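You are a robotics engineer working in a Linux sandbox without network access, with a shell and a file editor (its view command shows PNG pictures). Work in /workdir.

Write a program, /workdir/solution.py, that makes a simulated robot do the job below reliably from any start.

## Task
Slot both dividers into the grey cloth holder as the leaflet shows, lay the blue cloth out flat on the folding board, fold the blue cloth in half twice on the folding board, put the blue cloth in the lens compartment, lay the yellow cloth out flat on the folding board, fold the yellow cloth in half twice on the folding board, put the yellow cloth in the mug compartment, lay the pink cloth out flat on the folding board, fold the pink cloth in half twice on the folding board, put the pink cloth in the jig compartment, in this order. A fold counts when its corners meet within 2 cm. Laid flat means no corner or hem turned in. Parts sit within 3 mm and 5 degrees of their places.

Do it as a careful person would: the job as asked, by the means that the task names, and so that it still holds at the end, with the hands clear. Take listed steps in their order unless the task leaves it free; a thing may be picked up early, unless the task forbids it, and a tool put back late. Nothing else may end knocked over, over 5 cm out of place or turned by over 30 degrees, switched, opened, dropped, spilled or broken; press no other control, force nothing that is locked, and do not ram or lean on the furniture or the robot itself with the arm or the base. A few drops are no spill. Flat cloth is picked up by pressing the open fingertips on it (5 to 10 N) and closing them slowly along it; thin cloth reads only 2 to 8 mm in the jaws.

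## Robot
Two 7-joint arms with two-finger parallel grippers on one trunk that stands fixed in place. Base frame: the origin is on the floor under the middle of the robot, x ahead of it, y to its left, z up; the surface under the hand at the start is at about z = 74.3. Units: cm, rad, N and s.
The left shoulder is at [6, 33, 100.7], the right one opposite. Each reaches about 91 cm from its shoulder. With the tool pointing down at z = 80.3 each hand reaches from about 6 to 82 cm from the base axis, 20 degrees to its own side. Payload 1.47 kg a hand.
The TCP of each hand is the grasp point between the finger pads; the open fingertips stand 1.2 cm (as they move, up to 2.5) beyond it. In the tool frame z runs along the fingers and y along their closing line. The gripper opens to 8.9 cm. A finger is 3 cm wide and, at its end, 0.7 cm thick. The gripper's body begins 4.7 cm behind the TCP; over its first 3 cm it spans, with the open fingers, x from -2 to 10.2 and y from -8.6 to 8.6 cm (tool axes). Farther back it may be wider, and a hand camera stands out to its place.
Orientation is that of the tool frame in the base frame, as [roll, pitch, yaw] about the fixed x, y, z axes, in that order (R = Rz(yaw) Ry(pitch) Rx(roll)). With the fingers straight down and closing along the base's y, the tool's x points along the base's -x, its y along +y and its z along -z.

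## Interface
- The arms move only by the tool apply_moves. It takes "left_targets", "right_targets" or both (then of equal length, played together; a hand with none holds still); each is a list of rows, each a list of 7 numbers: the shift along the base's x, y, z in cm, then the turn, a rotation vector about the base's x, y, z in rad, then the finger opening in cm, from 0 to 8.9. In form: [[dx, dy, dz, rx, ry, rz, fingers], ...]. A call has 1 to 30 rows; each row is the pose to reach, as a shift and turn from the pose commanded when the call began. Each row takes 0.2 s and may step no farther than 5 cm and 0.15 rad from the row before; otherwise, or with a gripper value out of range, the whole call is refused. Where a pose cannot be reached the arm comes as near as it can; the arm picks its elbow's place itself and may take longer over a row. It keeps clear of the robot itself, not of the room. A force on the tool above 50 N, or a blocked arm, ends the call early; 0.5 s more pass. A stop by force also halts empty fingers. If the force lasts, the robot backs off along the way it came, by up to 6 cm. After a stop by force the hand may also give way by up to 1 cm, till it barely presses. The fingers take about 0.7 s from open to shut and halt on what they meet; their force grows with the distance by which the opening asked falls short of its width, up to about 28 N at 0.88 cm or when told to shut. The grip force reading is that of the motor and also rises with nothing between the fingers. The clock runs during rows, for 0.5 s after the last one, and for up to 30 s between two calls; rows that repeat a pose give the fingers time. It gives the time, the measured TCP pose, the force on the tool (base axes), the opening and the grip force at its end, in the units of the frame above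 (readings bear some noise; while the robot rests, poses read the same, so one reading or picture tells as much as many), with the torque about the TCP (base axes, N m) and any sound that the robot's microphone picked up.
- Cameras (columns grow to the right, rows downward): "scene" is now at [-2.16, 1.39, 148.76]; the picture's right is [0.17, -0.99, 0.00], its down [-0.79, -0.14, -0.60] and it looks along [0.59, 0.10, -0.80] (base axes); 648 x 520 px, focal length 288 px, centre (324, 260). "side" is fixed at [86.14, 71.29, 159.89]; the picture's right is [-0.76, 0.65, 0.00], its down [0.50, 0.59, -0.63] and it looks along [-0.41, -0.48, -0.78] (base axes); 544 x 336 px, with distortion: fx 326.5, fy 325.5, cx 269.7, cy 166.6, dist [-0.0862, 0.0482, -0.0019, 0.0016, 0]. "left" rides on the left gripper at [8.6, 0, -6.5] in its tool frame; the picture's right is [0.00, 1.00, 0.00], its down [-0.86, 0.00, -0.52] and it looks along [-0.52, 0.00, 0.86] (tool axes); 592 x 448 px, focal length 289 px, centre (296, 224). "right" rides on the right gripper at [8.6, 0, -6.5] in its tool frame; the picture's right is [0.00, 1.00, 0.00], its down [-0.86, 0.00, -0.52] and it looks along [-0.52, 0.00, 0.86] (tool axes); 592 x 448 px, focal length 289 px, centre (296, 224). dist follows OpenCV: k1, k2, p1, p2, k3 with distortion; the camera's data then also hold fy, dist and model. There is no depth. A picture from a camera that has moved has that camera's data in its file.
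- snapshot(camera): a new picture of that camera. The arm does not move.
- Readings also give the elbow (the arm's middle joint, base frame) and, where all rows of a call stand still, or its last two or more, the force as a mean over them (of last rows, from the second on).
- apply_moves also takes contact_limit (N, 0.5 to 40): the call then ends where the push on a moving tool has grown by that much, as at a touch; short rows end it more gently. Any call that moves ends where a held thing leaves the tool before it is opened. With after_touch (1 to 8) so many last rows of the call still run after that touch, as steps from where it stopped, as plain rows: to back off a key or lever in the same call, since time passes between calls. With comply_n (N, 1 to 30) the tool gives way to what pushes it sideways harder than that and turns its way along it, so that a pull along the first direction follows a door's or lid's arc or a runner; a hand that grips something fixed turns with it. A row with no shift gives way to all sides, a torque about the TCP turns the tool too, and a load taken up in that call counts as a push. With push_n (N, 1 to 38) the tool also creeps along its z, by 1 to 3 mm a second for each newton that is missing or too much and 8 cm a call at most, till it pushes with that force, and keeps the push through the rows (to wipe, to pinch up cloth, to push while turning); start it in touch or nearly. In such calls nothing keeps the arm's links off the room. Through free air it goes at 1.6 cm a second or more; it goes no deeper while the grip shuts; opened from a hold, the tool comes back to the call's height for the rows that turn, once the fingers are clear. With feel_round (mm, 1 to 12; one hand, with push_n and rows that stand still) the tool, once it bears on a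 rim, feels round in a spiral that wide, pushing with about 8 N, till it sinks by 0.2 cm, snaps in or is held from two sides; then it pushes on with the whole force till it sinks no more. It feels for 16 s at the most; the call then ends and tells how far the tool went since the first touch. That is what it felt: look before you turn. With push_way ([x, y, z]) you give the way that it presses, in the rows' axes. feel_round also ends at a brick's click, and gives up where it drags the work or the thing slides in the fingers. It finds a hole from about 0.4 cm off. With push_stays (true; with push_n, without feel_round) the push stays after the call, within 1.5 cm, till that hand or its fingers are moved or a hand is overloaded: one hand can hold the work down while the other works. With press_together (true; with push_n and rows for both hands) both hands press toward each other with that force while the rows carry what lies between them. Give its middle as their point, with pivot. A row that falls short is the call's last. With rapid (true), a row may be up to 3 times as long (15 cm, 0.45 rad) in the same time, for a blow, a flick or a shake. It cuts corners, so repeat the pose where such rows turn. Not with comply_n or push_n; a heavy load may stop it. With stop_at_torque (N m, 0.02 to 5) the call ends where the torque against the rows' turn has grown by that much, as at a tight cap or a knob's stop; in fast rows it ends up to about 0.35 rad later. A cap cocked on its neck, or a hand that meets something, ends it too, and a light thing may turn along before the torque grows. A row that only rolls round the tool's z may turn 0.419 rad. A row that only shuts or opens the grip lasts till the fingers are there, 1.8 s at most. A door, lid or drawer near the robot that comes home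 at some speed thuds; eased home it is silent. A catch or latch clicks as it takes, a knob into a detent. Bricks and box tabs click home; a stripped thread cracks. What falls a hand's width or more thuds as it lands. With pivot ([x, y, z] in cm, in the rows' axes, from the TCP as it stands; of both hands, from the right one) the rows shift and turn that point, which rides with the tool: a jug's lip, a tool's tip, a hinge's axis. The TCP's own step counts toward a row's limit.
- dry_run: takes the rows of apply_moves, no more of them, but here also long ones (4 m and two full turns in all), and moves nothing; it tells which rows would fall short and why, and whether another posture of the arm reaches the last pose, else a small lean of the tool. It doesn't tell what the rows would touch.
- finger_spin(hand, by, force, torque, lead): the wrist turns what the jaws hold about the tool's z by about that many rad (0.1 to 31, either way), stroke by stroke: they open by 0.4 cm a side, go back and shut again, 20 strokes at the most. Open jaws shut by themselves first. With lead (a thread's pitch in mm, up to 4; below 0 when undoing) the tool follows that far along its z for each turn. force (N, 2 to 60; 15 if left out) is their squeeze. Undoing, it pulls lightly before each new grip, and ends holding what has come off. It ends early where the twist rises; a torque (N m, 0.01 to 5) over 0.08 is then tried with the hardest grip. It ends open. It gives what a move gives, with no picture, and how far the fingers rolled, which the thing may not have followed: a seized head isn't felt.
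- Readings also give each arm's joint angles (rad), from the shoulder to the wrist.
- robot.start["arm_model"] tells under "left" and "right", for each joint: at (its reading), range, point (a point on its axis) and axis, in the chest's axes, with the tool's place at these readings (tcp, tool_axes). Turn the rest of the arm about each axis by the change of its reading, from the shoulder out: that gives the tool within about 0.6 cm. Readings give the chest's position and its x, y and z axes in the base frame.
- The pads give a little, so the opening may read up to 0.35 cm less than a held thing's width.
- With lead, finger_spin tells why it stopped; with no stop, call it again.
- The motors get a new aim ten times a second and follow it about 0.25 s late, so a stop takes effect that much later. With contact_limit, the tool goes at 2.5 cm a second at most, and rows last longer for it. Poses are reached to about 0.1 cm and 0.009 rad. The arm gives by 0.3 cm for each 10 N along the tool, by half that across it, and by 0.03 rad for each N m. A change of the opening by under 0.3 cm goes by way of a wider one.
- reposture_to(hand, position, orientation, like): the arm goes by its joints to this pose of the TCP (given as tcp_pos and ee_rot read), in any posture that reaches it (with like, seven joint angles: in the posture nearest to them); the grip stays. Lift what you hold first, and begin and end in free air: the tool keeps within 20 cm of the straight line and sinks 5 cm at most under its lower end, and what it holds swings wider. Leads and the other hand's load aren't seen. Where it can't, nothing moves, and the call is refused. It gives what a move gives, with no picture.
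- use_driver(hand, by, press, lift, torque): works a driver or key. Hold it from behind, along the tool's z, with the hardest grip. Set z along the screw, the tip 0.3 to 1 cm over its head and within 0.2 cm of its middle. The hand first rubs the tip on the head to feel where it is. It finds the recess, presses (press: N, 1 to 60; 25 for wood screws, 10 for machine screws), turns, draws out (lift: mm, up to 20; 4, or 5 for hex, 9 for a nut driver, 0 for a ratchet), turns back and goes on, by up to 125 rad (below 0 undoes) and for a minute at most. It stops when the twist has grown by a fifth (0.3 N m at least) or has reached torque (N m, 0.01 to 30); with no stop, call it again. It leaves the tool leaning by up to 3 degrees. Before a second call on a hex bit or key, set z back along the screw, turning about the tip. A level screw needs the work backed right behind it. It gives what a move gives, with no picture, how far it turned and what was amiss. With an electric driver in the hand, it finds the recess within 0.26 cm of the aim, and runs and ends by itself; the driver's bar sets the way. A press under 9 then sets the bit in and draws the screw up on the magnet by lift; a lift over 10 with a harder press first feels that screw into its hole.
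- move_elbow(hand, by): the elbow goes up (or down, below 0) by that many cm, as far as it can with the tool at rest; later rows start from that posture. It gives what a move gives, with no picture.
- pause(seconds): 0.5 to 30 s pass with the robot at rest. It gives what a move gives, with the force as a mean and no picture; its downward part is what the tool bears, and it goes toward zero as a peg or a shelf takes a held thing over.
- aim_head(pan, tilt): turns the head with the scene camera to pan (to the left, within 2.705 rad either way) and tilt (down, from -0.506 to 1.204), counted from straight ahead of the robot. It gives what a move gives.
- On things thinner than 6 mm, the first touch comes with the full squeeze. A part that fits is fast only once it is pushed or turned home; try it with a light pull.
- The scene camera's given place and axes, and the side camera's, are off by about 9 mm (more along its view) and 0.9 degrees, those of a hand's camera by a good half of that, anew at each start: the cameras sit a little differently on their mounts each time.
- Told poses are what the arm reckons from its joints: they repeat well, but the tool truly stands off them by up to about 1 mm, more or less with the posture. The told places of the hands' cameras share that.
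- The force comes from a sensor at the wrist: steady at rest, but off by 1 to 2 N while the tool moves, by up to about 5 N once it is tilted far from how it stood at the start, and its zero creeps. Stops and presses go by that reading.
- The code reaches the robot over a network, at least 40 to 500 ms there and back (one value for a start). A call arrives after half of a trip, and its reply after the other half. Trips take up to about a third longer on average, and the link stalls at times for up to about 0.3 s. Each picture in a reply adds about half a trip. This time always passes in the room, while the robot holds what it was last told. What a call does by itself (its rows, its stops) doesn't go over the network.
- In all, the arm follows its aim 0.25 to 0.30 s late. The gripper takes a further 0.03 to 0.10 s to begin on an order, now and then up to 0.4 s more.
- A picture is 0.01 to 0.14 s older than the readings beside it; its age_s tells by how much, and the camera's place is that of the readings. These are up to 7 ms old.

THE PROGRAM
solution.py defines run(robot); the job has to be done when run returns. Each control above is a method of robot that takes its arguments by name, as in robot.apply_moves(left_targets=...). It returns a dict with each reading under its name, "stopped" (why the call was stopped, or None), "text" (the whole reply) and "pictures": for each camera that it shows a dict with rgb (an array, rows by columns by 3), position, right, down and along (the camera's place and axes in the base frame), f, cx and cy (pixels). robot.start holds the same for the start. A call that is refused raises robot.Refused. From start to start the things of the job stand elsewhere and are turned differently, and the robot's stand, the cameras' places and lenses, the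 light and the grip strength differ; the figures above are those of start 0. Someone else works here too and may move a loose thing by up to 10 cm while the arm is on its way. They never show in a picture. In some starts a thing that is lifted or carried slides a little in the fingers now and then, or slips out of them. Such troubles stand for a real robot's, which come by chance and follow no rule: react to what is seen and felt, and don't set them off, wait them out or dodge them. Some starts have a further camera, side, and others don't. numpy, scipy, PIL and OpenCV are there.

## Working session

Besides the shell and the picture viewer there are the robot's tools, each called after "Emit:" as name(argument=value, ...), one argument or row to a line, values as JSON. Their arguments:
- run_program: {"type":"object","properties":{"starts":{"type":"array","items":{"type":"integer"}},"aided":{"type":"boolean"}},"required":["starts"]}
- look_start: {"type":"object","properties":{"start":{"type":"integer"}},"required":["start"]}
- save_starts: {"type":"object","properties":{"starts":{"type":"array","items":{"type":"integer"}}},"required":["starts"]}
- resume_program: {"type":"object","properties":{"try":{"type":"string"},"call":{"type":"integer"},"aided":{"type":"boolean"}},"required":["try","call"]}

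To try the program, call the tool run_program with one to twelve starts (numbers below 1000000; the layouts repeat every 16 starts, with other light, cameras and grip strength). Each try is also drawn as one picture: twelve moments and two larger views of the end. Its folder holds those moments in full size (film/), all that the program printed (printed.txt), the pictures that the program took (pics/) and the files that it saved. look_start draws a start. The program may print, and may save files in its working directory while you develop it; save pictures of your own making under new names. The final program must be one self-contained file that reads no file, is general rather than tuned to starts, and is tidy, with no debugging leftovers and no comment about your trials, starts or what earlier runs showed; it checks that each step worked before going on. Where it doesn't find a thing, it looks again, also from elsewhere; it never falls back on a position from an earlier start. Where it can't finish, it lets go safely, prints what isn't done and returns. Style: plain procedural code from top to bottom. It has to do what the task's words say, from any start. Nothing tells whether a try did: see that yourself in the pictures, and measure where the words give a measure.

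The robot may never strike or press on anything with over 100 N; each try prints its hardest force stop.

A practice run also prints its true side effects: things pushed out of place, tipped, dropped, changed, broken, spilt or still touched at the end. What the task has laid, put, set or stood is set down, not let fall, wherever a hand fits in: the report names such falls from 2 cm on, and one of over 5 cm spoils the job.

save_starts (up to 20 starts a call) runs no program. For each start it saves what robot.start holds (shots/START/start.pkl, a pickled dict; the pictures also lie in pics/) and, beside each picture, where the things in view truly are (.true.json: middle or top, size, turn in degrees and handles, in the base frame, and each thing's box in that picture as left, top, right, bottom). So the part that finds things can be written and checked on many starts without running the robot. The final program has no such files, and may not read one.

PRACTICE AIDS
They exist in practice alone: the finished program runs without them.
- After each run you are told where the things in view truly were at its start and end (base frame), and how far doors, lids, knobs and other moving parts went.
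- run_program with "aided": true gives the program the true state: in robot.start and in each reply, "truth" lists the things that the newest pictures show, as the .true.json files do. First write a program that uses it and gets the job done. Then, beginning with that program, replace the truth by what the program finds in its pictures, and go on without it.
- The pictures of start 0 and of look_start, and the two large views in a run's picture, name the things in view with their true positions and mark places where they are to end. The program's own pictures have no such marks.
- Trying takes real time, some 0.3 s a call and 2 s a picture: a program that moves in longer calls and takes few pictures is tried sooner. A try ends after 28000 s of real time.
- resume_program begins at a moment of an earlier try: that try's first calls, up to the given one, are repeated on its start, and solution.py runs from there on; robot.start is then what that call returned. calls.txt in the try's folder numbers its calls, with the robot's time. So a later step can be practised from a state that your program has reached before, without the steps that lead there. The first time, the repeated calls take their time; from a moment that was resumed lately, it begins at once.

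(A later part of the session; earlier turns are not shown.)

```bash
cd /workdir; cat src/50_cloth.py
```

```text
# ---------------------------------------------------------------- finding and gripping cloth

V = {"deep": 3.6, "op": 4.0, "shake": 0}  #D


def on_board(job, xy):
    """Board coordinates of a point or of points."""
    return (np.asarray(xy)[..., :2] - job["board"][:2]) @ np.column_stack(
        [heading(job["board"][3]), heading(job["board"][3] + np.pi / 2)])


def board_point(job, x, y):
    return from_frame(job["board"], [x, y, 0])[:2]


def holder_gap(job, xy):
    """How far a point lies outside the holder."""
    return np.abs(into_frame(job["holder"], [*xy[:2], 0])[:2]).max() - HOLDER / 2


def ground(job, xy):
    """The height of the board or the table at a point."""
    return job["board"][2] if np.abs(on_board(job, xy)).max() < BOARD / 2 + 1 else job["table"]


def nearer_hand(job, xy):
    """The hand on whose side of the board a point lies; on the board, the one that reaches it better."""
    aside = on_board(job, xy)[1]
    if abs(aside) > BOARD / 2:
        return "left" if aside > 0 else "right"
    return min(HANDS, key=lambda h: abs(np.linalg.norm(xy[:2] - job["shoulder"][h][:2]) - 47))


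def seen_whole(view, outline, z):
    """True if neither the picture's border nor the open fingers cut the outline."""
    pixels = project(view, np.column_stack([outline, np.full(len(outline), z)]))
    aside, low = ((pixels - [view["cx"], view["cy"]]) / view["f"]).T
    return in_picture(view, pixels, 4).all() and not np.any((low > 0.13) & (np.abs(aside) > 0.3))


def find_cloth(job, colour, place=None, height=46.0, above=0.2):
    """The cloth's outline, from a close look at where it should be, or else wherever it is."""
    z = job["board"][2] + above

    def finder(view):
        return cloth_outline(view, colour, z)

    for _ in range(5):
        if place is None:
            park(job)
            outline = head_search(job, finder)
            if outline is None:
                outline = hand_search(job, finder, from_frame(job["board"], SEARCH_PLACES))
            if outline is None:
                break
        else:
            hand = nearer_hand(job, place)
            park(job, [OTHER[hand]])
            view = look_at(job, hand, [*place, z], height)
            untwist(job, hand)
            outline = finder(view)
            if outline is not None and seen_whole(view, outline, z):
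                others = (cloth_outline(view, other, z) for other in LABELS if other != colour)
                job["others"] = [other for other in others if other is not None]
                return outline
            height = min(height + 6, 58)
        place = None if outline is None else (outline.min(axis=0) + outline.max(axis=0)) / 2
    raise Unfinished("it is not to be seen")


def still_there(job, hand, colour, outline):
    """True if the cloth round the waiting hand lies as the outline says."""
    view = look(job, hand)
    q = job["pose"][hand]
    middle = q[:2] + heading(q[3])
    points = level_grid(middle - 6, middle + 6, job["board"][2] + 0.4, 1)
    share, seen = resample(view, cloth_share(view, colour), points)
    seen &= project(view, points)[..., 1] < view["cy"] + 0.1 * view["f"]
    depths = np.array([depth_in(outline, point) for point in points[seen]])
    return np.sum(((share[seen] > 0.5) != (depths > 0)) & (np.abs(depths) > 1.0)) < 5


def leaning_along(job, hand, q):
    """The pose, leaning as far as the arm needs, but so that both fingertips stay at one height."""
    way = heading(q[3]) * np.sign(np.cos(q[3] - azimuth(job, hand, q)))
    leant = [changed(q, lean=q[4:6] + lean * way) for lean in np.arange(0, 0.3, 0.03)]
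    return next((p for p in leant if stretch(job, hand, p) < ARM_LENGTH - 1.2), None)


def reaching(job, hand, q):
    leant = leaning_along(job, hand, q)
    return within_reach(job, hand, q) if leant is None else leant


def work_fingers(job, hand, openings, drift, force):
    """Go through these openings while pressing down; the hand shifts by the drift for each cm that they grow."""
    rows = [[*(w - job["opening"][hand]) * np.append(drift, 0), 0, 0, 0, w] for w in openings]
    send(job, {hand: rows}, push_n=force, push_way=DOWN)


def holds_cloth(job, hands):
    return all(0.02 < job["reply"][h + "_opening"] < 2.2 for h in hands)


def hover(job, grips):
    """Bring the open hands over their grips."""
    return move(job, {h: reaching(job, h, changed(q, by=(0, 0, 10))) for h, q in grips.items()}, hold=1)


def pinch(job, hand, grip, drift):
    """Press the open fingers on the cloth and shut them. True if they then hold some."""
    above = 4.5 if holder_gap(job, grip) > 2 else 8
    if not move(job, {hand: changed(reaching(job, hand, grip), by=(0, 0, above))}):
        return False
    touch_down(job, hand, grip[2] - 1.0, step=0.4)
    work_fingers(job, hand, [grip[6]] * 3 + list(np.arange(grip[6] - 0.5, -0.1, -0.5)), drift, 5.5)
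    return holds_cloth(job, [hand])


def holding_pose(job, hand, xy, z, yaw, lean):
    """The shut pose whose lowest point is at this height."""
    q = reaching(job, hand, pose(xy, z, yaw, lean))
    return changed(q, by=(0, 0, np.abs(tool_axes(q)[2, :2]) @ (FINGER / 2, 0.7)))


def let_cloth_go(job, hands, opening=4.5):
    """Open the fingers just clear of what is under them and take the hands up."""
    rise(job, hands, job["board"][2] + 0.8)
    move(job, {h: changed(commanded(job, h), opening=max(opening, job["opening"][h])) for h in hands}, hold=3)
    clear_cloth(job, hands)


def clear_cloth(job, hands):
    rise(job, hands, job["board"][2] + 5, step=1.5)
    rise(job, hands, job["board"][2] + 11)


def slide(job, ways):
    """Press the fingertips on the cloth at their first poses and slide it along through the others."""
    ways = {h: [reaching(job, h, q) for q in way] for h, way in ways.items()}
    park(job, [h for h in HANDS if h not in ways])
    if hover(job, {h: way[0] for h, way in ways.items()}) and move(
            job, {h: changed(way[0], by=(0, 0, 2.5)) for h, way in ways.items()}):
        for hand, way in ways.items():
            touch_down(job, hand, way[0][2] - 1.8, force=4, step=0.4)
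        ways = {h: [changed(q, z=job["pose"][h][2]) for q in way[:1] * 3 + way] for h, way in ways.items()}
        move(job, ways, step=1.0, turn=0.1, hold=1, push_n=6, push_way=DOWN)
    clear_cloth(job, ways)


def shove(job, point, along, goal, turn):
    """Slide and turn the cloth under one hand, with its open fingertips one behind the other along a direction."""
    hand = nearer_hand(job, goal)
    yaw = wrapped(along + np.pi / 2, azimuth(job, hand, goal) - turn / 2, np.pi)
    first = pose(point, job["board"][2], yaw, opening=8.5)
    slide(job, {hand: [first, changed(first, xy=goal, yaw=yaw + turn)]})


def room_on(job, outline, direction):
    """How far one can go from the middle of the cloth while staying well on it and on the board."""
    middle = middle_of(outline)
    return next(r for r in np.arange(0, BOARD, 0.5) if depth_in(outline, middle + r * direction) < 2.5
                or np.abs(on_board(job, middle + r * direction)).max() > BOARD / 2 - 1.5)


def swivel(job, outline, turn):
    """Turn the cloth and bring it to the middle of the board, under both hands if there is room for them."""
    farthest = ((outline - middle_of(outline)) @ heading(job["board"][3] - turn)).max()
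    centre, parts = board_point(job, min(CLOTH / 2 - farthest, 0), 0), int(abs(turn) / 1.9) + 1
    turn /= parts
    for _ in range(parts):
        middle = middle_of(outline)
        yaws = job["board"][3] - turn / 2 + (0.95 - abs(turn) / 2) * np.linspace(-1, 1, 7)
        yaw = max(yaws, key=lambda a: sum(room_on(job, outline, outer_side(h, a)) for h in HANDS))
        room = {h: min(room_on(job, outline, outer_side(h, yaw)), 12) for h in HANDS}
        if sum(room.values()) < HANDS_APART + 2:
            shove(job, middle, yaw + np.pi / 2, centre, turn)
        else:
            slide(job, {h: [pose(middle + t * (centre - middle) + room[h] * outer_side(h, yaw + t * turn),
                                 job["board"][2], yaw + t * turn) for t in np.linspace(0, 1, 13)] for h in HANDS})
        outline = centre + (outline - middle) @ np.array([heading(turn), heading(turn + np.pi / 2)])


# ---------------------------------------------------------------- laying a cloth out

def grab(job, hand, outline, point):
    """Pinch a crumpled cloth just inside a corner of its outline. True if it is held."""
    around = outline[np.linalg.norm(outline - point, axis=1) < 7].mean(axis=0)
    inward = bearing(0.8 * around + 0.2 * middle_of(outline) - point)
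    xy = point + V["deep"] * heading(inward)
    grip = pose(xy, ground(job, xy), wrapped(inward + np.pi / 2, azimuth(job, hand, xy), np.pi), opening=V["op"])
    park(job, [OTHER[hand]])
    if hover(job, {hand: grip}) and pinch(job, hand, grip, (0, 0)):
        mark(job, DBG["colour"], "pinched")  #D
        return True
    let_cloth_go(job, [hand])
    return False


def drag(job, hand, way, turn):
    """Pull the held cloth along points (x, y, height) of the board, turning the hand, and smooth the pinch out."""
    yaws = job["pose"][hand][3] + turn * np.minimum(np.linspace(0, 1.5, len(way)), 1)
    points = from_frame(job["board"], way)
    if move(job, {hand: [reaching(job, hand, pose(p, p[2], yaw)) for p, yaw in zip(points, yaws)]}, step=2.2):
        closing = outer_side(hand, yaws[-1])
        touch_down(job, hand, job["table"] - 0.3)
        work_fingers(job, hand, [0.7] * 3 + list(np.arange(0.7, 5, 0.35)) + [4.5],
                     closing * np.sign(closing @ (points[-1] - points[-2])[:2]) / 2, 5)
    let_cloth_go(job, [hand])


def apart_from_others(job, point):
    """How far a point is from the other cloths, including what may be hidden of them."""
    return min((-depth_in(cv2.convexHull(o.astype(np.float32)), point) for o in job["others"]), default=99.0)


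def leading_point(job, outline, towards, attempt):
    """A point of the outline by which to pull the cloth that way: a corner if there is one, away from other cloths."""
    middle = middle_of(outline)
    choice = [(c["place"], c["flaw"]) for c in corners_of(outline)] + [(point, 1.7) for point in outline[::25]]
    costs = [flaw - 2.5 * unit(point - middle) @ unit(towards) + max(9 - apart_from_others(job, point), 0) / 2
             for point, flaw in choice]
    return choice[np.argsort(costs)[attempt // 2 % 3]][0]


def fetch_cloth(job, outline, attempt):
    """Drag a cloth from the table on to the board, which also pulls it open."""
    middle = middle_of(outline)
    hand = nearer_hand(job, middle)
    side = SIDE[hand]
    point = leading_point(job, outline, heading(job["board"][3] - side * 2.0), attempt)
    if grab(job, hand, outline, point):
        x, y = on_board(job, job["pose"][hand])
        way = [(x, y - side, 1.2), (min(x, 6), min(y * side - 3, 18) * side, 1.2), (7, 10 * side, 1.2),
               (7, 4 * side, 1.2), (-1, -4 * side, 1.2), (-7.5, -10.5 * side, 1.1)]
        drag(job, hand, way, wrapped(job["board"][3] - side * 2.36 - bearing(point - middle)))


def pull_open(job, outline, attempt):
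    """Draw a corner of a bunched cloth out as far as the board allows, having made room for that."""
    middle = middle_of(outline)
    point = leading_point(job, outline, heading(2.4 * attempt), 0)
    way = on_board(job, point) - on_board(job, middle)
    end = 12 * way / np.abs(way).max()
    shift = board_point(job, *-0.45 * end) - middle
    shove(job, middle, bearing(point - middle), middle + shift, 0)
    hand = nearer_hand(job, job["board"])
    if grab(job, hand, outline + shift, point + shift):
        start = on_board(job, job["pose"][hand])
        drag(job, hand, [(*start, 2), (*(start + end) / 2, 3), (*end, 1.2)], 0)


def wall_gap(job, xy):
    """How far a point is from the holder's walls and dividers."""
    local = np.abs(into_frame(job["holder"], [*xy, 0])[:2])
    return max(holder_gap(job, xy), min(*local, *HOLDER / 2 - local))


def shake_out(job, outline, height):
    """Lift a folded cloth by its top layer, so that it falls open, and lay it on the board towards the robot."""
    middle = middle_of(outline)
    choice = [middle + share * (point - middle) for point in outline[::40] for share in (0, 0.3, 0.6)]
    xy = max(choice, key=lambda p: min(wall_gap(job, p), 6) + min(depth_in(outline, p), 2.5) + 0.01 * on_board(job, p)[0]
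             - 0.01 * abs(on_board(job, p)[1] - on_board(job, middle)[1]))
    hand = nearer_hand(job, xy)
    yaw = max(job["holder"][3] + np.array([0, np.pi / 2]),
              key=lambda a: min(wall_gap(job, xy + 3 * outer_side(h, a)) for h in HANDS))
    grip = pose(xy, ground(job, xy), wrapped(yaw, azimuth(job, hand, xy), np.pi), opening=4.5)
    park(job, [OTHER[hand]])
    if hover(job, {hand: grip}) and pinch(job, hand, grip, (0, 0)):
        x, y = on_board(job, xy)
        top = [(x - 2, y, height * 0.7), (x - 8, y, height)] if height < HANG else [(x, y, height + 5), (10, 0, height + 5), (10, 0, height - 3)]
        drag(job, hand, top + [(-13, 0, 1.5)], 0)
    else:
        let_cloth_go(job, [hand])


def hem_grips(job, ends):
    """Both hands' grips at the ends of a hem, and how far apart they are once shut.

    The fingers close along the hem, or aslant as far as it takes to keep the hands apart."""
    span, inward = np.linalg.norm(ends[1] - ends[0]), bearing(ends[1] - ends[0]) + np.pi / 2
    along = np.clip((span - HANDS_APART) / 2, INSET, BITE)
    across = np.sqrt(BITE ** 2 + INSET ** 2 - along ** 2)
    slant = np.pi / 2 * (BITE - along) / (BITE - INSET)
    grips = {}
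    for hand, corner in zip(("right", "left"), ends):
        yaw = wrapped(inward + np.pi, job["board"][3]) + SIDE[hand] * slant
        xy = corner + across * heading(inward) + along * heading(inward + SIDE[hand] * np.pi / 2)
        grips[hand] = pose(xy + 2 * outer_side(hand, yaw), ground(job, xy), yaw, opening=4.0)
    return grips, span - 2 * along


def outer_side(hand, yaw):
    """The direction from the inner finger to the outer one, of a hand that holds a hem."""
    return heading(yaw + SIDE[hand] * np.pi / 2)


def take_hem(job, colour, outline, grips):
    """Pinch the cloth with each hand, the inner finger staying put. Unless both hold it, it is let go."""
    if not (hover(job, grips) and all(still_there(job, h, colour, outline) for h in HANDS)):
        return False
    for hand, grip in grips.items():
        for _ in range(2):
            if pinch(job, hand, grip, outer_side(hand, grip[3]) / 2):
                break
            rise(job, [hand], grip[2] + 5.5)
    if holds_cloth(job, HANDS):
        mark(job, colour, "pinched")  #D
        return True
    let_cloth_go(job, HANDS)
    return False


def draw_out(job, apart, course):
    """Lift the hem that the hands hold, set it square across the board and take it along a course of (x, height)."""
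    outward = np.mean([job["pose"][h][3] for h in HANDS])
    rising = min(job["pose"][h][2] for h in HANDS) < job["board"][2] + 10
    ways = {}
    for hand in HANDS:
        q = job["pose"][hand]
        points = from_frame(job["board"], [(x, SIDE[hand] * apart / 2, z) for x, z in course])
        way = [changed(q, by=-6 * heading(outward), z=job["board"][2] + 12)] if rising else []
        way += [pose(p, p[2], q[3] + job["board"][3] - outward) for p in points]
        ways[hand] = [reaching(job, hand, p) for p in way]
    if not move(job, ways, step=2.2):
        move(job, {h: ways[h][-1:] for h in HANDS}, step=2.2)


def shake(job):
    """Shake the cloth that hangs from both hands, so that its creases fall open."""
    way, beats = {1: ((7, 0), [1, -1] * 5), 2: ((6, 0), [0.5, 1, 0, -1, 0, 1, 0, -1, 0, 1]), 3: ((0, 7), [1, -1] * 5),
                  4: ((7.4, 0), [1, 1, -1, -1, 1, 1, -1, -1])}[V["shake"]]
    rows = [[*beat * np.append(way[0] * heading(job["board"][3]), way[1]), 0, 0, 0, 0] for beat in beats + [0]]
    mark(job, DBG["colour"], "hang"); snap(job, ["scene"], "hang")  #D
    send(job, {h: rows for h in HANDS}, rapid=True)
    snap(job, ["scene"], "shaken"); mark(job, DBG["colour"], "shaken")  #D


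def pull_pleat(job, hand, first):
    """Open the fingers on the cloth, the inner one staying put, and ease off so that it doesn't snap back."""
    openings = [first] * 3 + list(np.arange(first, 4.65, 0.35)) + [4.6, 4.2]
    work_fingers(job, hand, openings, outer_side(hand, job["pose"][hand][3]) / 2, 3)


def lay_hem(job, middle, yaw, apart, height):
    """Set the pinches down with their flaps trailing outward. In turn one hand pins the cloth, the other flattens it."""
    course = (0, 1.5, 2.5, 1.5), (0, 0.3, 1.4, 0.7), (0.8, 0, 0.5, 0.4), (0, 0, 0.35, 0.4)
    for inward, back, above, step in course:
        places = {h: middle + (apart / 2 - inward) * outer_side(h, yaw) - back * heading(yaw) for h in HANDS}
        yaws = {h: job["pose"][h][3] + yaw - np.mean([job["pose"][g][3] for g in HANDS]) for h in HANDS}
        move(job, {h: holding_pose(job, h, places[h], job["board"][2] + height + above, yaws[h],
                                   -0.03 * outer_side(h, yaws[h])) for h in HANDS}, step=step)
    mark(job, DBG["colour"], "held")  #D
    for hand in HANDS:
        touch_down(job, hand, job["table"] - 0.3)
    for hand in HANDS:
        set_fingers(job, [OTHER[hand]], job["opening"][OTHER[hand]], 3, push_n=9, push_way=DOWN, push_stays=True)
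        pull_pleat(job, hand, 0.7)
        mark(job, DBG["colour"], "pull " + hand)  #D
        if height:
            lifted = changed(job["pose"][hand], by=(0, 0, 1.6))
            closer = changed(lifted, by=-0.8 * outer_side(hand, lifted[3]), opening=2.6)
            move(job, {hand: [lifted, lifted, closer, closer, changed(closer, by=(0, 0, -1.3))]}, step=0.8)
            touch_down(job, hand, job["table"] - 0.3, force=2)
            pull_pleat(job, hand, 2.6)
    mark(job, DBG["colour"], "open")  #D
    clear_cloth(job, HANDS)


def spread(job, apart):
    """Shake the held cloth out, wipe its lower end up over the table's edge and draw it out flat over the board."""
    front, end = job["front"], CLOTH / 2 - 3
    draw_out(job, apart, [(-8, HANG + (10 if V["shake"] == 3 else 5))])
    if V["shake"]:
        shake(job)
    draw_out(job, apart, [(front + 0.5, HANG + 4), (front + 0.5, HANG - 8), (front + 7, HANG - 8),
                          (front + 13, HANG - 6), (end - 5, 6)])
    lay_hem(job, board_point(job, end, 0), job["board"][3], apart, 0)


def turn_to_far_side(job, edge):
    """The turn of the cloth that would make this edge its far one."""
    return wrapped(job["board"][3] + np.pi / 2 - bearing(edge["ends"][1] - edge["ends"][0]))


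def in_both_hands_reach(job, edge):
    corners = on_board(job, edge["ends"])
    return (abs(turn_to_far_side(job, edge)) < 0.75 and np.abs(corners[:, 0]).max() < BOARD / 2 + 1
            and min(apart_from_others(job, corner) for corner in edge["ends"]) > 2
            and min(holder_gap(job, corner) for corner in edge["ends"]) > 3)


def lay_out(job, colour, place):
    """Work on the cloth till it lies flat and square on the board. Its outline then."""
    spreads, turns, near_misses = 0, 0, 0
    for attempt in range(40):
        outline = find_cloth(job, colour, place)
        place, middle, flat = job["board"][:2], middle_of(outline), lies_flat(outline, np.clip(near_misses / 6 - 0.3, 0, 1))
        near_misses += lies_flat(outline, 1)
        favour = 3 if flat else 0.7 * turns if turns else (0.2, 0.1, -1)[min(spreads, 2)]
        edge = min(edges_of(outline), default=None,
                   key=lambda e: e["flaw"] + 0.05 * abs(turn_to_far_side(job, e)) - favour * in_both_hands_reach(job, e))
        if holder_gap(job, middle) <= 2:
            mark(job, colour, "unfold")  #D
            shake_out(job, outline, HANG + 3)
        elif np.abs(on_board(job, middle)).max() > BOARD / 2:
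            mark(job, colour, "fetch")  #D
            fetch_cloth(job, outline, attempt)
        elif edge is None or turns > 2:
            mark(job, colour, "pull")  #D
            pull_open(job, outline, attempt)
            turns = 0
        elif not in_both_hands_reach(job, edge) or flat and np.abs(on_board(job, outline)).max() > BOARD / 2:
            mark(job, colour, "turn%.1f" % turn_to_far_side(job, edge))  #D
            swivel(job, outline, turn_to_far_side(job, edge))
            spreads, turns = 0, turns + 1
        elif flat:
            mark(job, colour, "end")  #D
            return outline
        else:
            variants(job, colour, attempt); mark(job, colour, "spread")  #D
            grips, apart = hem_grips(job, edge["ends"])
            if take_hem(job, colour, outline, grips):
                spread(job, apart + edge["length"] - edge["span"] - 0.4)
            spreads, turns = spreads + 1, 0
    raise Unfinished("it would not lie flat")
```

```bash
cd /workdir; cat src/60_fold.py src/99_run.py
```

```text
# ---------------------------------------------------------------- folding and stowing

def edge_towards(figure, direction):
    """The figure's corners, beginning with the two of the side that faces a direction."""
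    middles = (figure + np.roll(figure, -1, axis=0)) / 2 - figure.mean(axis=0)
    return np.roll(figure, -np.argmax([unit(middle) @ heading(direction) for middle in middles]), axis=0)


def corner_in_view(job, hand, colour, guess, outward):
    """The tip of the corner that points that way near a place, or else the middle of the board."""
    view = look(job, hand)
    points = level_grid(guess - 7, guess + 7, job["board"][2] + 0.4, 10)
    covered = cv2.medianBlur(resample(view, cloth_share(view, colour), points)[0], 3) > 0.5
    found = points[covered, :2]
    return found[(found @ heading(outward)).argmax()] if len(found) else job["board"][:2]


def fold_once(job, colour, outline, attempt):
    """Lift the flat cloth by its far corners, lay its lower half down and bring those corners back on to its end.

    Gives the outline of the strip, or None if the fold did not come out well."""
    forward, apart = job["board"][3], CLOTH - 2 * BITE - 0.4
    grips, _ = hem_grips(job, edge_towards(quadrangle(outline), forward)[:2])
    if not take_hem(job, colour, outline, grips):
        return None
    draw_out(job, apart, [(4, HANG + 4), (15, HANG + 4), (15, HANG + 1), (7, HANG - 4), (-8, 7), (-5, 10.5), (-2, 10), (1, 6)])
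    left, right = (corner_in_view(job, h, colour, board_point(job, 7, SIDE[h] * CLOTH / 2), forward + SIDE[h] * np.pi / 4)
                   for h in HANDS)
    V.update(seen_left=rnd(left - job["board"][:2]), seen_right=rnd(right - job["board"][:2])); mark(job, colour, "servo")  #D
    slack, yaw = max(CLOTH - np.linalg.norm(left - right), 0), wrapped(bearing(left - right) - np.pi / 2, forward)
    if slack > 2.6 or abs(yaw - forward) > 0.14 or not holds_cloth(job, HANDS):
        spread(job, apart)
        swivel(job, find_cloth(job, colour, job["board"][:2]), np.pi / (1 + attempt % 2))      # curling corners are better held
        return None
    x, y = on_board(job, (left + right) / 2)
    y -= 0.7 * np.clip(y, -slack / 2, slack / 2)        # a wave in the lower hem is on the side that falls short
    lay_hem(job, board_point(job, x + 0.25, y) - INSET * heading(yaw), yaw, apart, 0.25)
    outline = find_cloth(job, colour, job["board"][:2], 38, 0.4)
    V["fig"] = rnd(on_board(job, quadrangle(outline))); mark(job, colour, "end")  #D
    if fills(outline, (CLOTH, CLOTH / 2), 3.2):
        return outline
    shake_out(job, outline, 11)
    return None


def rolled(hold, xy, z, roll, opening=0.0):
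    """The pose with the lower fingertip at a place and the fingers pointing forward by the roll.

    A hold tells which way is forward, to which side the camera stands out and how far the wrist leans to the left."""
    forward, side, pitch = hold
    turn = Rotation.from_euler("xyz", [-pitch, -roll, forward]).as_matrix()
    shorter = FINGER_LINK - np.sqrt(FINGER_LINK ** 2 - (opening / 2 - 0.9) ** 2)
    middle = np.append(xy, z) + turn @ [np.sign(roll) * opening / 2, 0, -shorter]
    return pose_of(middle, turn @ tool_axes(pose(xy, z, side * np.pi / 2)), forward + side * np.pi / 2, opening)


def scoop(job, hand, point, hold, depth, thickness):
    """Grip the cloth flat where it hangs over the table's edge: one finger lifts it from below, the other shuts on it.

    True if what the fingers then hold is within a range of thickness."""
    corner = FINGER / 2 * np.sin(hold[2])
    under = min(job["front"] - on_board(job, point)[0] - 0.3 - corner * np.sin(SCOOP_ROLL), 0.6 * depth)
    room = np.clip(point[0] - PLATFORM - 3, 0, 1)
    low = -min(under - 0.05, 1.45 + room) / np.tan(SCOOP_ROLL) - room
    course = [(7, 6, 7.6), (-0.4, 3, 7.6), (-0.9, 1.2, 7.6), (-0.4, -room - corner, 7.6), (under - 0.05, low, 7.6),
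              (under, 0.6, 7.6), (depth - 0.4, 0.9, 7.6), (depth, 1.0, 0), (depth - 0.2, 1.4, 2.4)]
    way = [rolled(hold, point + x * heading(hold[0]), job["table"] + corner + z, SCOOP_ROLL, opening)
           for x, z, opening in course]

    def take(*steps, **options):
        return move(job, {hand: [way[i] for i in steps]}, **options)

    park(job, [OTHER[hand]])
    if take(0, 1):
        take(2, 3, 4, step=0.5, contact_limit=8)
        for _ in range(3 * take(5, 6, step=0.5, contact_limit=8)):
            take(7, step=0.4, hold=2)
            snap(job, [hand], "scoop"); mark(job, DBG["colour"], "pinched")  #D
            if job["reply"][hand + "_opening"] < thickness[0]:
                break
            if job["reply"][hand + "_opening"] < thickness[1]:
                return True
            take(8, step=0.3, hold=2)       # a hem that stands on edge props the fingers apart
        take(6, 2, 1, step=0.5)
    take(0)
    return False


def grip_at_edge(job, hand, colour, outline, aside, share, hold, layers):
    """Turn the cloth's right side to the robot, slide it out over the table's edge and grip it at a share of its length.

    Gives the cloth's corners, with the two that droop reckoned from the far ones, and the depth of the grip, or None."""
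    a, b, c, d = edge_towards(quadrangle(outline), job["board"][3] - np.pi / 2)
    left, right = np.linalg.norm(a - d), np.linalg.norm(b - c)
    lengthwise, misses = layers == 2, 0
    inside = 12.0 if lengthwise else 7.2
    for _ in range(10):
        depth = SCOOP_DEPTH[layers] + 0.6 * (misses > 0)
        thickness = 0.135 + (0.06 - 0.008 * misses) * layers, 0.28 + 0.075 * layers + 0.2 * misses
        goal = board_point(job, job["front"] - 0.3 - 0.6 * depth + inside, aside)
        outward = bearing(a + b - c - d) if lengthwise else bearing(c - d) - np.pi / 2
        turn = wrapped(job["board"][3] + np.pi - outward)
        point = (a + b) / 2 + ((share - 0.5) * (b - a) @ heading(outward) - inside) * heading(outward)
        log("@edge", rnd(turn), rnd(goal - point), rnd(on_board(job, [a, b, c, d]), 1))  #D
        if abs(turn) > 0.05 * layers or np.any(np.abs(on_board(job, goal) - on_board(job, point)) > (0.35, 1.5)):
            shove(job, point, outward + (not lengthwise) * np.pi / 2, goal, turn)
        elif V.update(fig=rnd(on_board(job, [a, b, c, d])), misses=misses) or mark(job, colour, "ready"): pass  #D
        elif scoop(job, hand, a + share * (b - a), hold, depth, thickness):
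            return a, b, c, d, depth
        else:
            misses += 1
        outline = find_cloth(job, colour, goal + (left / 2 - inside) * heading(job["board"][3]), 42, 0.2 * layers)
        mark(job, colour, "shoved")  #D
        a, b, c, d = edge_towards(quadrangle(outline), job["board"][3] + np.pi)
        if max(abs(np.linalg.norm(a - d) - left), abs(np.linalg.norm(b - c) - right)) > 3.5:
            break
        a, b = d + left * unit(a - d), c + right * unit(b - c)
    return None


def carry(job, hand, way, step, hold=0):
    """Move the hand with the cloth in it. If that is lost on the way, the hand opens and goes up."""
    move(job, {hand: way}, step=step, hold=hold)
    if holds_cloth(job, [hand]):
        return True
    let_cloth_go(job, [hand])
    return False


def slip_out(job, hand, goal, hold, z, roll, travel):
    """Raise the upper finger and draw the lower one out from under the edge."""
    back = -np.sign(roll) * heading(hold[0])
    mark(job, DBG["colour"], "held"); snap(job, [hand], "held")  #D
    move(job, {hand: rolled(hold, goal, z, roll, 2.4)}, step=0.3, hold=2)
    move(job, {hand: [rolled(hold, goal + travel * back, z + 0.3, roll * 0.7, 2.4),
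                      rolled(hold, goal + (travel + 0.4) * back, z + 5, roll * 0.5, 2.4)]}, step=0.8)
    mark(job, DBG["colour"], "out")  #D


def pat(job, hand, point, outward):
    """Press the edge of a cloth down with the shut fingers, coming from inside so that it can't turn in."""
    yaw = job["pose"][hand][3]
    course = [(4.5, 7), (4.5, 3.4), (2.2, 2.4), (1.5, 1.5)]
    move(job, {hand: [holding_pose(job, hand, point - x * heading(outward), job["board"][2] + z, yaw, (0, 0))
                      for x, z in course]}, step=1.5)
    touch_down(job, hand, job["board"][2], step=0.4)
    mark(job, DBG["colour"], "pat")  #D
    clear_cloth(job, [hand])


def midline(job):
    """Where the robot's middle lies across the board."""
    return on_board(job, np.mean(list(job["shoulder"].values()), axis=0))[1]


def fold_again(job, colour, outline):
    """Take one end of the strip at the table's edge and lay it on the other end. The outline then, or None."""
    forward, ahead = job["board"][3], heading(job["board"][3])
    aside = np.clip(midline(job) + 8, -8, 8)
    hold = forward, -1, np.clip((midline(job) - aside - 2) / 60, 0, 0.6)
    share, low, roll = 0.55, 1.8 + FINGER / 2 * np.sin(hold[2]), -0.4
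    grip = grip_at_edge(job, "left", colour, outline, aside, share, hold, 2)
    if grip is None:
        return None
    a, b, c, d, depth = grip
    point = a + share * (b - a)
    start = point + depth * ahead
    goal = c + (point - b) - (depth + FLAP + 1.5 * (point - b) @ ahead) * ahead
    arc = [rolled(hold, start + (goal - start) * (t / 2 + (1 - np.cos(np.pi * t)) / 4),
                  job["board"][2] + low - 0.9 * (1 - t) + 8.3 * np.sin(np.pi * t), SCOOP_ROLL + t * (roll - SCOOP_ROLL))
           for t in np.linspace(0, 1, 13)[1:]]
    if not carry(job, "left", arc, 1.6):
        return None
    slip_out(job, "left", goal, hold, job["board"][2] + low, roll, depth + 0.5)
    pat(job, "left", c + 1.7 * unit(d - c), forward)
    outline = find_cloth(job, colour, (c + d) / 2 - CLOTH / 4 * ahead, 30, 0.8)
    V["fig"] = rnd(on_board(job, quadrangle(outline))); mark(job, colour, "end")  #D
    return outline if fills(outline, (CLOTH / 2 + 0.5, CLOTH / 2 + 0.5), 2.8) else None


def stow(job, colour, outline):
    """Take the folded cloth by its hems, tip it up, and tip it down again in its compartment. True if it lies there."""
    forward, centre = job["board"][3], from_frame(job["holder"], LABELS[colour])[:2]
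    floor = job["board"][2] + HOLDER_FLOOR
    aside = min(max(midline(job) - 3, -8), midline(job) + 8) if midline(job) < 12 else midline(job) - 10
    hold, share, low, roll = (forward, 1, 0), 0.78, 1.25, 0.42
    grip = grip_at_edge(job, "right", colour, outline, aside, share, hold, 4)
    if grip is None:
        return False
    a, b, _, _, depth = grip
    point, hang, angles = a + share * (b - a), CLOTH / 2 - 0.3 - depth, np.linspace(0, np.pi / 2, 6)
    up = [rolled(hold, point + (depth + 0.9 * hang * (1 - np.cos(t))) * heading(forward),
                 floor + 1 + hang * np.sin(t), SCOOP_ROLL - 0.15 * t) for t in angles[1:]]
    cramped = np.linalg.norm(centre - job["shoulder"]["right"][:2]) < 50 or centre[0] < PLATFORM + 30
    hold = wrapped(job["holder"][3], forward, np.pi / 2) - cramped * np.pi / 2, 1, 0
    ahead, left = heading(hold[0]), heading(hold[0] + np.pi / 2)
    goal = centre + (depth - 5.3) * ahead - 2.8 * left
    down = [rolled(hold, goal + 0.9 * hang * (1 - np.cos(t)) * ahead, floor + low + (hang + 1 - low) * np.sin(t),
                   roll - 0.15 * t) for t in angles[::-1]]
    down = [within_reach(job, "right", q) for q in [changed(down[0], by=(*-3 * ahead, z)) for z in (9, 2.5)] + down]
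    if not (carry(job, "right", up + [changed(up[-1], by=(0, 0, 9))], 1.6) and carry(job, "right", down[:1], 2.5, 2)
            and not mark(job, colour, "up")  #D
            and carry(job, "right", down[1:], 1.2)):
        return False
    slip_out(job, "right", goal, hold, floor + low, roll, depth - 0.3)
    pat(job, "right", centre - 6.2 * ahead - 4.6 * left, hold[0] + np.pi)
    outline = find_cloth(job, colour, centre, 30, 0.8)
    V["fig"] = rnd(on_board(job, quadrangle(outline))); mark(job, colour, "end")  #D
    return np.linalg.norm(middle_of(outline) - centre) < 2.5 and 0.2 < area_of(outline) / CLOTH ** 2 < 0.33


# ---------------------------------------------------------------- the job

def put_away(job, colour):
    """Lay a cloth out, fold it twice and stow it. After a step that did not come out well, begin it anew."""
    place = None
    for attempt in range(8):
        DBG["round"] = attempt; variants(job, colour, attempt); stage("L", colour)  #D
        outline = lay_out(job, colour, place)
        place = job["board"][:2]
        stage("F1", colour)  #D
        outline = fold_once(job, colour, outline, attempt)
        stage("F2", colour)  #D
        if outline is not None:
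            outline = fold_again(job, colour, outline)
        stage("S", colour)  #D
        if outline is not None and stow(job, colour, outline):
            return
    raise Unfinished("its folds would not come out well")


def let_all_go(job):
    """Set down whatever a hand still holds, open the fingers and take the hands up."""
    for hand in HANDS:
        if job["opening"][hand] == 0 and job["reply"][hand + "_opening"] > 0.02:
            touch_down(job, hand, WORK_LEVEL + 1.5, step=0.5)
        set_fingers(job, [hand], max(job["opening"][hand], 2.4), 3)
        rise(job, [hand], WORK_LEVEL + 20, step=2)


def run(robot):
    job = connect(robot)
    steps = [(f"slot the {colour} divider", slot_divider, colour) for colour in SLOTS]
    steps += [(f"lay out, fold and stow the {colour} cloth", put_away, colour) for colour in LABELS]
    try:
        survey(job)
        while steps:
            _, step, colour = steps[0]
            step(job, colour)
            steps.pop(0)
        park(job)
    except (Unfinished, robot.Refused) as trouble:
        log("@FAIL", trouble)  #D
        let_all_go(job)
        print(f"Stopped, as {trouble}. Not done: " + "; ".join(text for text, _, _ in steps))
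```

```bash
cd /workdir; cat src/20_camera.py src/30_survey.py
```

```text
# ---------------------------------------------------------------- seeing

def photo(job, camera):
    return dict(job["robot"].snapshot(camera=camera)["pictures"][camera], camera=camera)


def mounted(picture, mounts):
    """The picture with its camera's place and axes corrected for how it sits on its mount."""
    mount = mounts.get(picture["camera"], np.zeros(6))
    axes = np.column_stack([picture["right"], picture["down"], picture["along"]])
    return dict(picture, eye=picture["position"] + axes @ mount[:3],
                axes=axes @ Rotation.from_rotvec(mount[3:6]).as_matrix())


def look(job, camera):
    return mounted(photo(job, camera), job["mount"])


def project(view, points):
    local = (np.asarray(points, float) - view["eye"]) @ view["axes"]
    return local[..., :2] / np.maximum(local[..., 2:], 1e-3) * view["f"] + [view["cx"], view["cy"]] - 0.5


def rays(view, pixels):
    flat = (np.asarray(pixels, float) + 0.5 - [view["cx"], view["cy"]]) / view["f"]
    return np.concatenate([flat, np.ones_like(flat[..., :1])], axis=-1) @ view["axes"].T


def on_level(view, pixels, z):
    way = rays(view, pixels)
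    return view["eye"] + way * (z - view["eye"][2]) / way[..., 2:]


def in_picture(view, pixels, margin=2):
    size = np.array(view["rgb"].shape[1::-1])
    return np.all((pixels >= margin) & (pixels <= size - 1 - margin), axis=-1)


def level_grid(low, high, z, per_cm):
    """Points of a level rectangle, with x along the columns and y along the rows."""
    xs, ys = np.meshgrid(*(np.arange(a, b, 1 / per_cm) for a, b in zip(low, high)))
    return np.dstack([xs, ys, np.full_like(xs, z)])


def resample(view, image, points):
    """What an image of this view shows at a grid of points, and which of them it shows."""
    pixels = np.clip(project(view, points), -9, 9999).astype(np.float32)
    return cv2.remap(image, pixels[..., 0], pixels[..., 1], cv2.INTER_LINEAR), in_picture(view, pixels)


def viewing_pose(job, hand, target, height, yaw, slant):
    """A pose whose camera looks down on the target past the open fingers, as steeply as it can."""
    target = np.asarray(target, float)[:3]
    outward = heading(azimuth(job, hand, target))
    for more in np.arange(0, 0.8, 0.04):
        q = pose((0, 0), 0, yaw, 0.33 * heading(yaw) + slant + more * outward, WIDE)
        axes = tool_axes(q)
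        q[:3] = target - axes @ (height * np.array([-np.sin(0.33), 0, np.cos(0.33)]) + CAMERA_AT)
        if stretch(job, hand, q) < ARM_LENGTH - 3:
            break
    return q


def look_at(job, hand, target, height=34.0, yaw=None, slant=(0.0, 0.0)):
    ahead = azimuth(job, hand, target)
    yaw = ahead if yaw is None else wrapped(yaw, ahead)
    move(job, {hand: viewing_pose(job, hand, target, height, yaw, slant)}, hold=2)
    return look(job, hand)


def colourfulness(view, colour):
    """Per pixel, the saturation if the hue is that of the named colour, and else zero."""
    hue, spread = HUES[colour]
    hsv = cv2.cvtColor(cv2.GaussianBlur(view["rgb"].astype(np.float32), (0, 0), 0.7), cv2.COLOR_RGB2HSV)
    near = np.abs(wrapped(hsv[..., 0], hue, 360) - hue) < spread
    return hsv[..., 1] * near * (hsv[..., 2] > 20)


def patches(mask, least):
    """Outlines of a mask's patches of at least so many pixels, the largest first."""
    found = cv2.findContours(mask.astype(np.uint8), cv2.RETR_EXTERNAL, cv2.CHAIN_APPROX_NONE)[0]
    return sorted((c[:, 0] for c in found if cv2.contourArea(c) >= least), key=cv2.contourArea, reverse=True)


def middle_of(outline):
    moments = cv2.moments(np.asarray(outline, np.float32))
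    return np.array([moments["m10"], moments["m01"]]) / moments["m00"]


# ---------------------------------------------------------------- board and holder

def thin_lines(view):
    """Per pixel, how much brighter it is than a dark, grey ground close around it."""
    grey = cv2.GaussianBlur(view["rgb"].astype(np.float32).mean(axis=2), (0, 0), 0.7)
    ground = cv2.morphologyEx(grey, cv2.MORPH_OPEN, np.ones((7, 7)))
    return (grey - ground) / (ground + 10)


def find_board(view, z):
    """The folding board's frame, from its white grid, or None."""
    points = level_grid((5, -90), (100, 90), z, 4)
    lines, _ = resample(view, thin_lines(view), points)
    lines = cv2.GaussianBlur(np.minimum(lines, 0.12), (0, 0), 1.2)[::2, ::2]
    patch = level_grid((-20, -20), (20.1, 20.1), 0, 2)
    best, frame = 0.7, None
    for yaw in np.radians(np.arange(-44, 46, 2)):
        local = np.abs(into_frame(np.array([0, 0, 0, yaw]), patch.reshape(-1, 3))[:, :2])
        off = np.minimum(local, np.abs(local - GRID)).min(axis=1)
        inside = local.max(axis=1) < GRID + 1
        pattern = np.exp(-(off / 0.6) ** 2) * inside
        pattern = (pattern - pattern[inside].mean()) * inside
        pattern = (pattern / pattern[pattern > 0].sum() / 0.04).reshape(patch.shape[:2])
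        _, score, _, (i, j) = cv2.minMaxLoc(cv2.filter2D(lines, -1, pattern, borderType=cv2.BORDER_CONSTANT))
        if score > best:
            best, frame = score, np.append(points[2 * j, 2 * i], yaw)
    return frame


def board_crossings(view, frame):
    """The crossings of the board's white lines, as pairs of place on the board and pixel."""
    lines = thin_lines(view)
    across = np.arange(-0.9, 0.91, 0.03)
    along = np.concatenate([np.arange(-11.5, -1, 0.1), np.arange(1.1, 11.55, 0.1)])
    fitted = {}
    for axis, place in itertools.product((0, 1), (-GRID, 0, GRID)):
        local = np.zeros((len(along), len(across), 3))
        local[..., axis], local[..., 1 - axis] = np.meshgrid(place + across, along)
        strip, seen = resample(view, lines, from_frame(frame, local.reshape(-1, 3)).reshape(local.shape))
        strip = gaussian_filter1d(strip.reshape(-1, 7, len(across)).mean(axis=1), 2, axis=1)
        good = seen.reshape(len(strip), -1).all(axis=1) & (strip.max(axis=1) - np.median(strip, axis=1) > 0.06)
        weight = np.maximum(strip - 0.6 * strip.max(axis=1, keepdims=True), 0) + 1e-9
        found, at = weight @ across / weight.sum(axis=1), along.reshape(-1, 7).mean(axis=1)
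        for slack in (0.4, 0.15, 0.06, 0.06):
            if good.sum() < 17:
                break
            line = np.polyfit(at[good], found[good], 1)
            good &= np.abs(np.polyval(line, at) - found) < slack
        else:
            fitted[axis, place] = line + [0, place]
    pairs = []
    for x, y in itertools.product((-GRID, 0, GRID), repeat=2):
        if (0, x) in fitted and (1, y) in fitted:
            (a, b), (c, d) = fitted[0, x], fitted[1, y]
            crossing = np.append(np.linalg.solve([[1, -a], [-c, 1]], [b, d]), 0)
            pairs.append(((x, y, 0), project(view, from_frame(frame, crossing))))
    return pairs


def find_labels(view, z):
    """The middles of the coloured labels on the holder's floor that this view shows whole."""
    found = {}
    for colour in LABELS:
        for outline in patches(colourfulness(view, colour) > (0.42 if colour == "yellow" else 0.3), 60):
            if not in_picture(view, outline).all():
                continue
            hull = cv2.convexHull(on_level(view, outline, z)[:, :2].astype(np.float32))
            short, long = sorted(cv2.minAreaRect(hull)[1])
            if abs(short - 4) < 0.9 and abs(long - 10) < 1 and cv2.contourArea(hull) > 0.85 * short * long:
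                found[colour] = np.append(middle_of(hull), z)
    return found


def holder_frame(labels):
    """The holder's frame from two or three of its labels, or None if they do not fit it."""
    if len(labels) < 2:
        return None
    seen = np.array(list(labels.values()))
    own = np.array([LABELS[colour] for colour in labels])
    a, b = (own - own.mean(axis=0)) @ [1, 1j, 0], (seen - seen.mean(axis=0)) @ [1, 1j, 0]
    frame = np.array([0, 0, 0, np.angle(np.vdot(a, b))])
    frame[:3] = (seen - from_frame(frame, own)).mean(axis=0)
    return frame if np.abs(seen - from_frame(frame, own)).max() < 1.0 else None


def calibrate(job, sightings):
    """Fit both hand cameras' mounts and the frames of board and holder to all sightings."""
    def unpack(x):
        mounts = {"left": x[:6], "right": x[6:12]}
        return mounts, {"board": np.insert(x[12:15], 2, job["board"][2]), "holder": x[15:19]}

    def misfit(x):
        mounts, frames = unpack(x)
        errors = [x[:12] / np.tile([0.6, 0.6, 0.6, 0.012, 0.012, 0.012], 2) * 1.5]
        for picture, thing, pairs in sightings:
            own, pixels = map(np.array, zip(*pairs))
            errors.append((project(mounted(picture, mounts), from_frame(frames[thing], own)) - pixels).ravel())
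        return np.concatenate(errors)

    first = np.concatenate([np.zeros(12), job["board"][[0, 1, 3]], job["holder"]])
    fit = least_squares(misfit, first, loss="soft_l1", x_scale="jac")
    job["mount"], frames = unpack(fit.x)
    job.update(frames)
    return np.median(np.abs(fit.fun[12:]))


def parked(job, hand):
    """A pose that leaves the board to the other hand and in view of the head."""
    place = from_frame(job["board"], [-3, 36 * SIDE[hand], 30])
    return pose(place, place[2], azimuth(job, hand, place), opening=WIDE)


def park(job, hands=HANDS):
    ways = {h: parked(job, h) for h in hands}
    ways = {h: q for h, q in ways.items() if np.linalg.norm((q - job["pose"][h])[:3]) > 2}
    if ways:
        move(job, ways)
    for hand in hands:
        untwist(job, hand)


def head_search(job, finder):
    """What the finder makes of the head's picture, turning the head if need be, or None."""
    found = finder(look(job, "scene"))
    if found is None:
        first = job["reply"]["head pan, tilt"]
        for pan in (0.45, -0.45, 0.9, -0.9):
            job["robot"].aim_head(pan=first[0] + pan, tilt=first[1])
            found = finder(look(job, "scene"))
            if found is not None:
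                break
        job["robot"].aim_head(pan=first[0], tilt=first[1])
    return found


def hand_search(job, finder, places):
    """What the finder makes of a close look at one of these places, or None."""
    for place in places:
        hand = min(HANDS, key=lambda h: np.linalg.norm(parked(job, h)[:3] - place))
        park(job, [OTHER[hand]])
        found = finder(look_at(job, hand, place, 46))
        if found is not None:
            return found
    return None


def locate_board(job):
    def finder(view):
        return find_board(view, WORK_LEVEL)

    for _ in range(3):
        job["board"] = head_search(job, finder)
        if job["board"] is not None:
            return
        move(job, {h: changed(job["pose"][h], by=(0, 15 * SIDE[h], 0)) for h in HANDS})
    raise Unfinished("the folding board is not to be seen")


def locate_holder(job):
    def finder(view):
        return holder_frame(find_labels(view, job["board"][2]))

    job["holder"] = head_search(job, finder)
    if job["holder"] is None:
        job["holder"] = hand_search(job, finder, from_frame(job["board"], [[0, y, 0] for y in (-35, -50, 35)]))
    if job["holder"] is None:
        raise Unfinished("the cloth holder is not to be seen")


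def views_round(job, hand, frame, height):
    """Looks at a place from both sides with the hand turned alike, and from above with it turned."""
    ahead = azimuth(job, hand, frame)
    for swing, aside in ((-1.3, 0), (0, -12), (0, 12), (1.3, 0)):
        target = frame[:3] + np.append(aside * heading(ahead + np.pi / 2), 0)
        yield look_at(job, hand, target, height, ahead + swing, -0.1 * heading(ahead + swing))


def front_edge(job, pictures):
    """Where the table ends in front of the board: the place along the board's x at which the brightness jumps."""
    local = level_grid((-28, -14), (-BOARD / 2 - 0.7, 14), -BOARD_THICK, 10)
    points = from_frame(job["board"], local.reshape(-1, 3)).reshape(local.shape)
    jumps = 0
    for picture in pictures:
        grey, seen = resample(mounted(picture, job["mount"]), picture["rgb"].astype(np.float32).mean(axis=2), points)
        jumps += (np.diff(grey, axis=1) * (seen[:, 1:] & seen[:, :-1])).sum(axis=0)
    return local[0, np.abs(gaussian_filter1d(jumps, 1)).argmax(), 0] + 0.05


def survey(job):
    """Find board and holder, feel the board's height and calibrate the hand cameras on them."""
    locate_board(job)
    park(job)
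    locate_holder(job)
    sightings = []
    job["level"] = {}
    for hand in HANDS:
        park(job, [OTHER[hand]])
        for view in views_round(job, hand, job["board"], 38):
            seen = find_board(view, job["board"][2])
            if seen is not None and np.linalg.norm(seen - job["board"]) < 7:
                job["board"] = seen
                sightings.append((view, "board", board_crossings(view, seen)))
        move(job, {hand: within_reach(job, hand, pose(job["board"], job["board"][2] + 3, job["pose"][hand][3] - 0.7))})
        touch_down(job, hand, job["board"][2] - 3, step=0.45)
        job["level"][hand] = job["pose"][hand][2]
        rise(job, [hand], job["level"][hand] + 15)
    for view in views_round(job, "right", job["holder"], 30):
        labels = find_labels(view, job["holder"][2])
        sightings.append((view, "holder", [(LABELS[c], project(view, labels[c])) for c in labels]))
    job["board"][2] = np.mean(list(job["level"].values()))
    job["table"] = job["board"][2] - BOARD_THICK
    if calibrate(job, [s for s in sightings if s[2]]) > 2:
        raise Unfinished("the views of board and holder do not agree")
    job["front"] = front_edge(job, [picture for picture, thing, _ in sightings if thing == "board"])
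```

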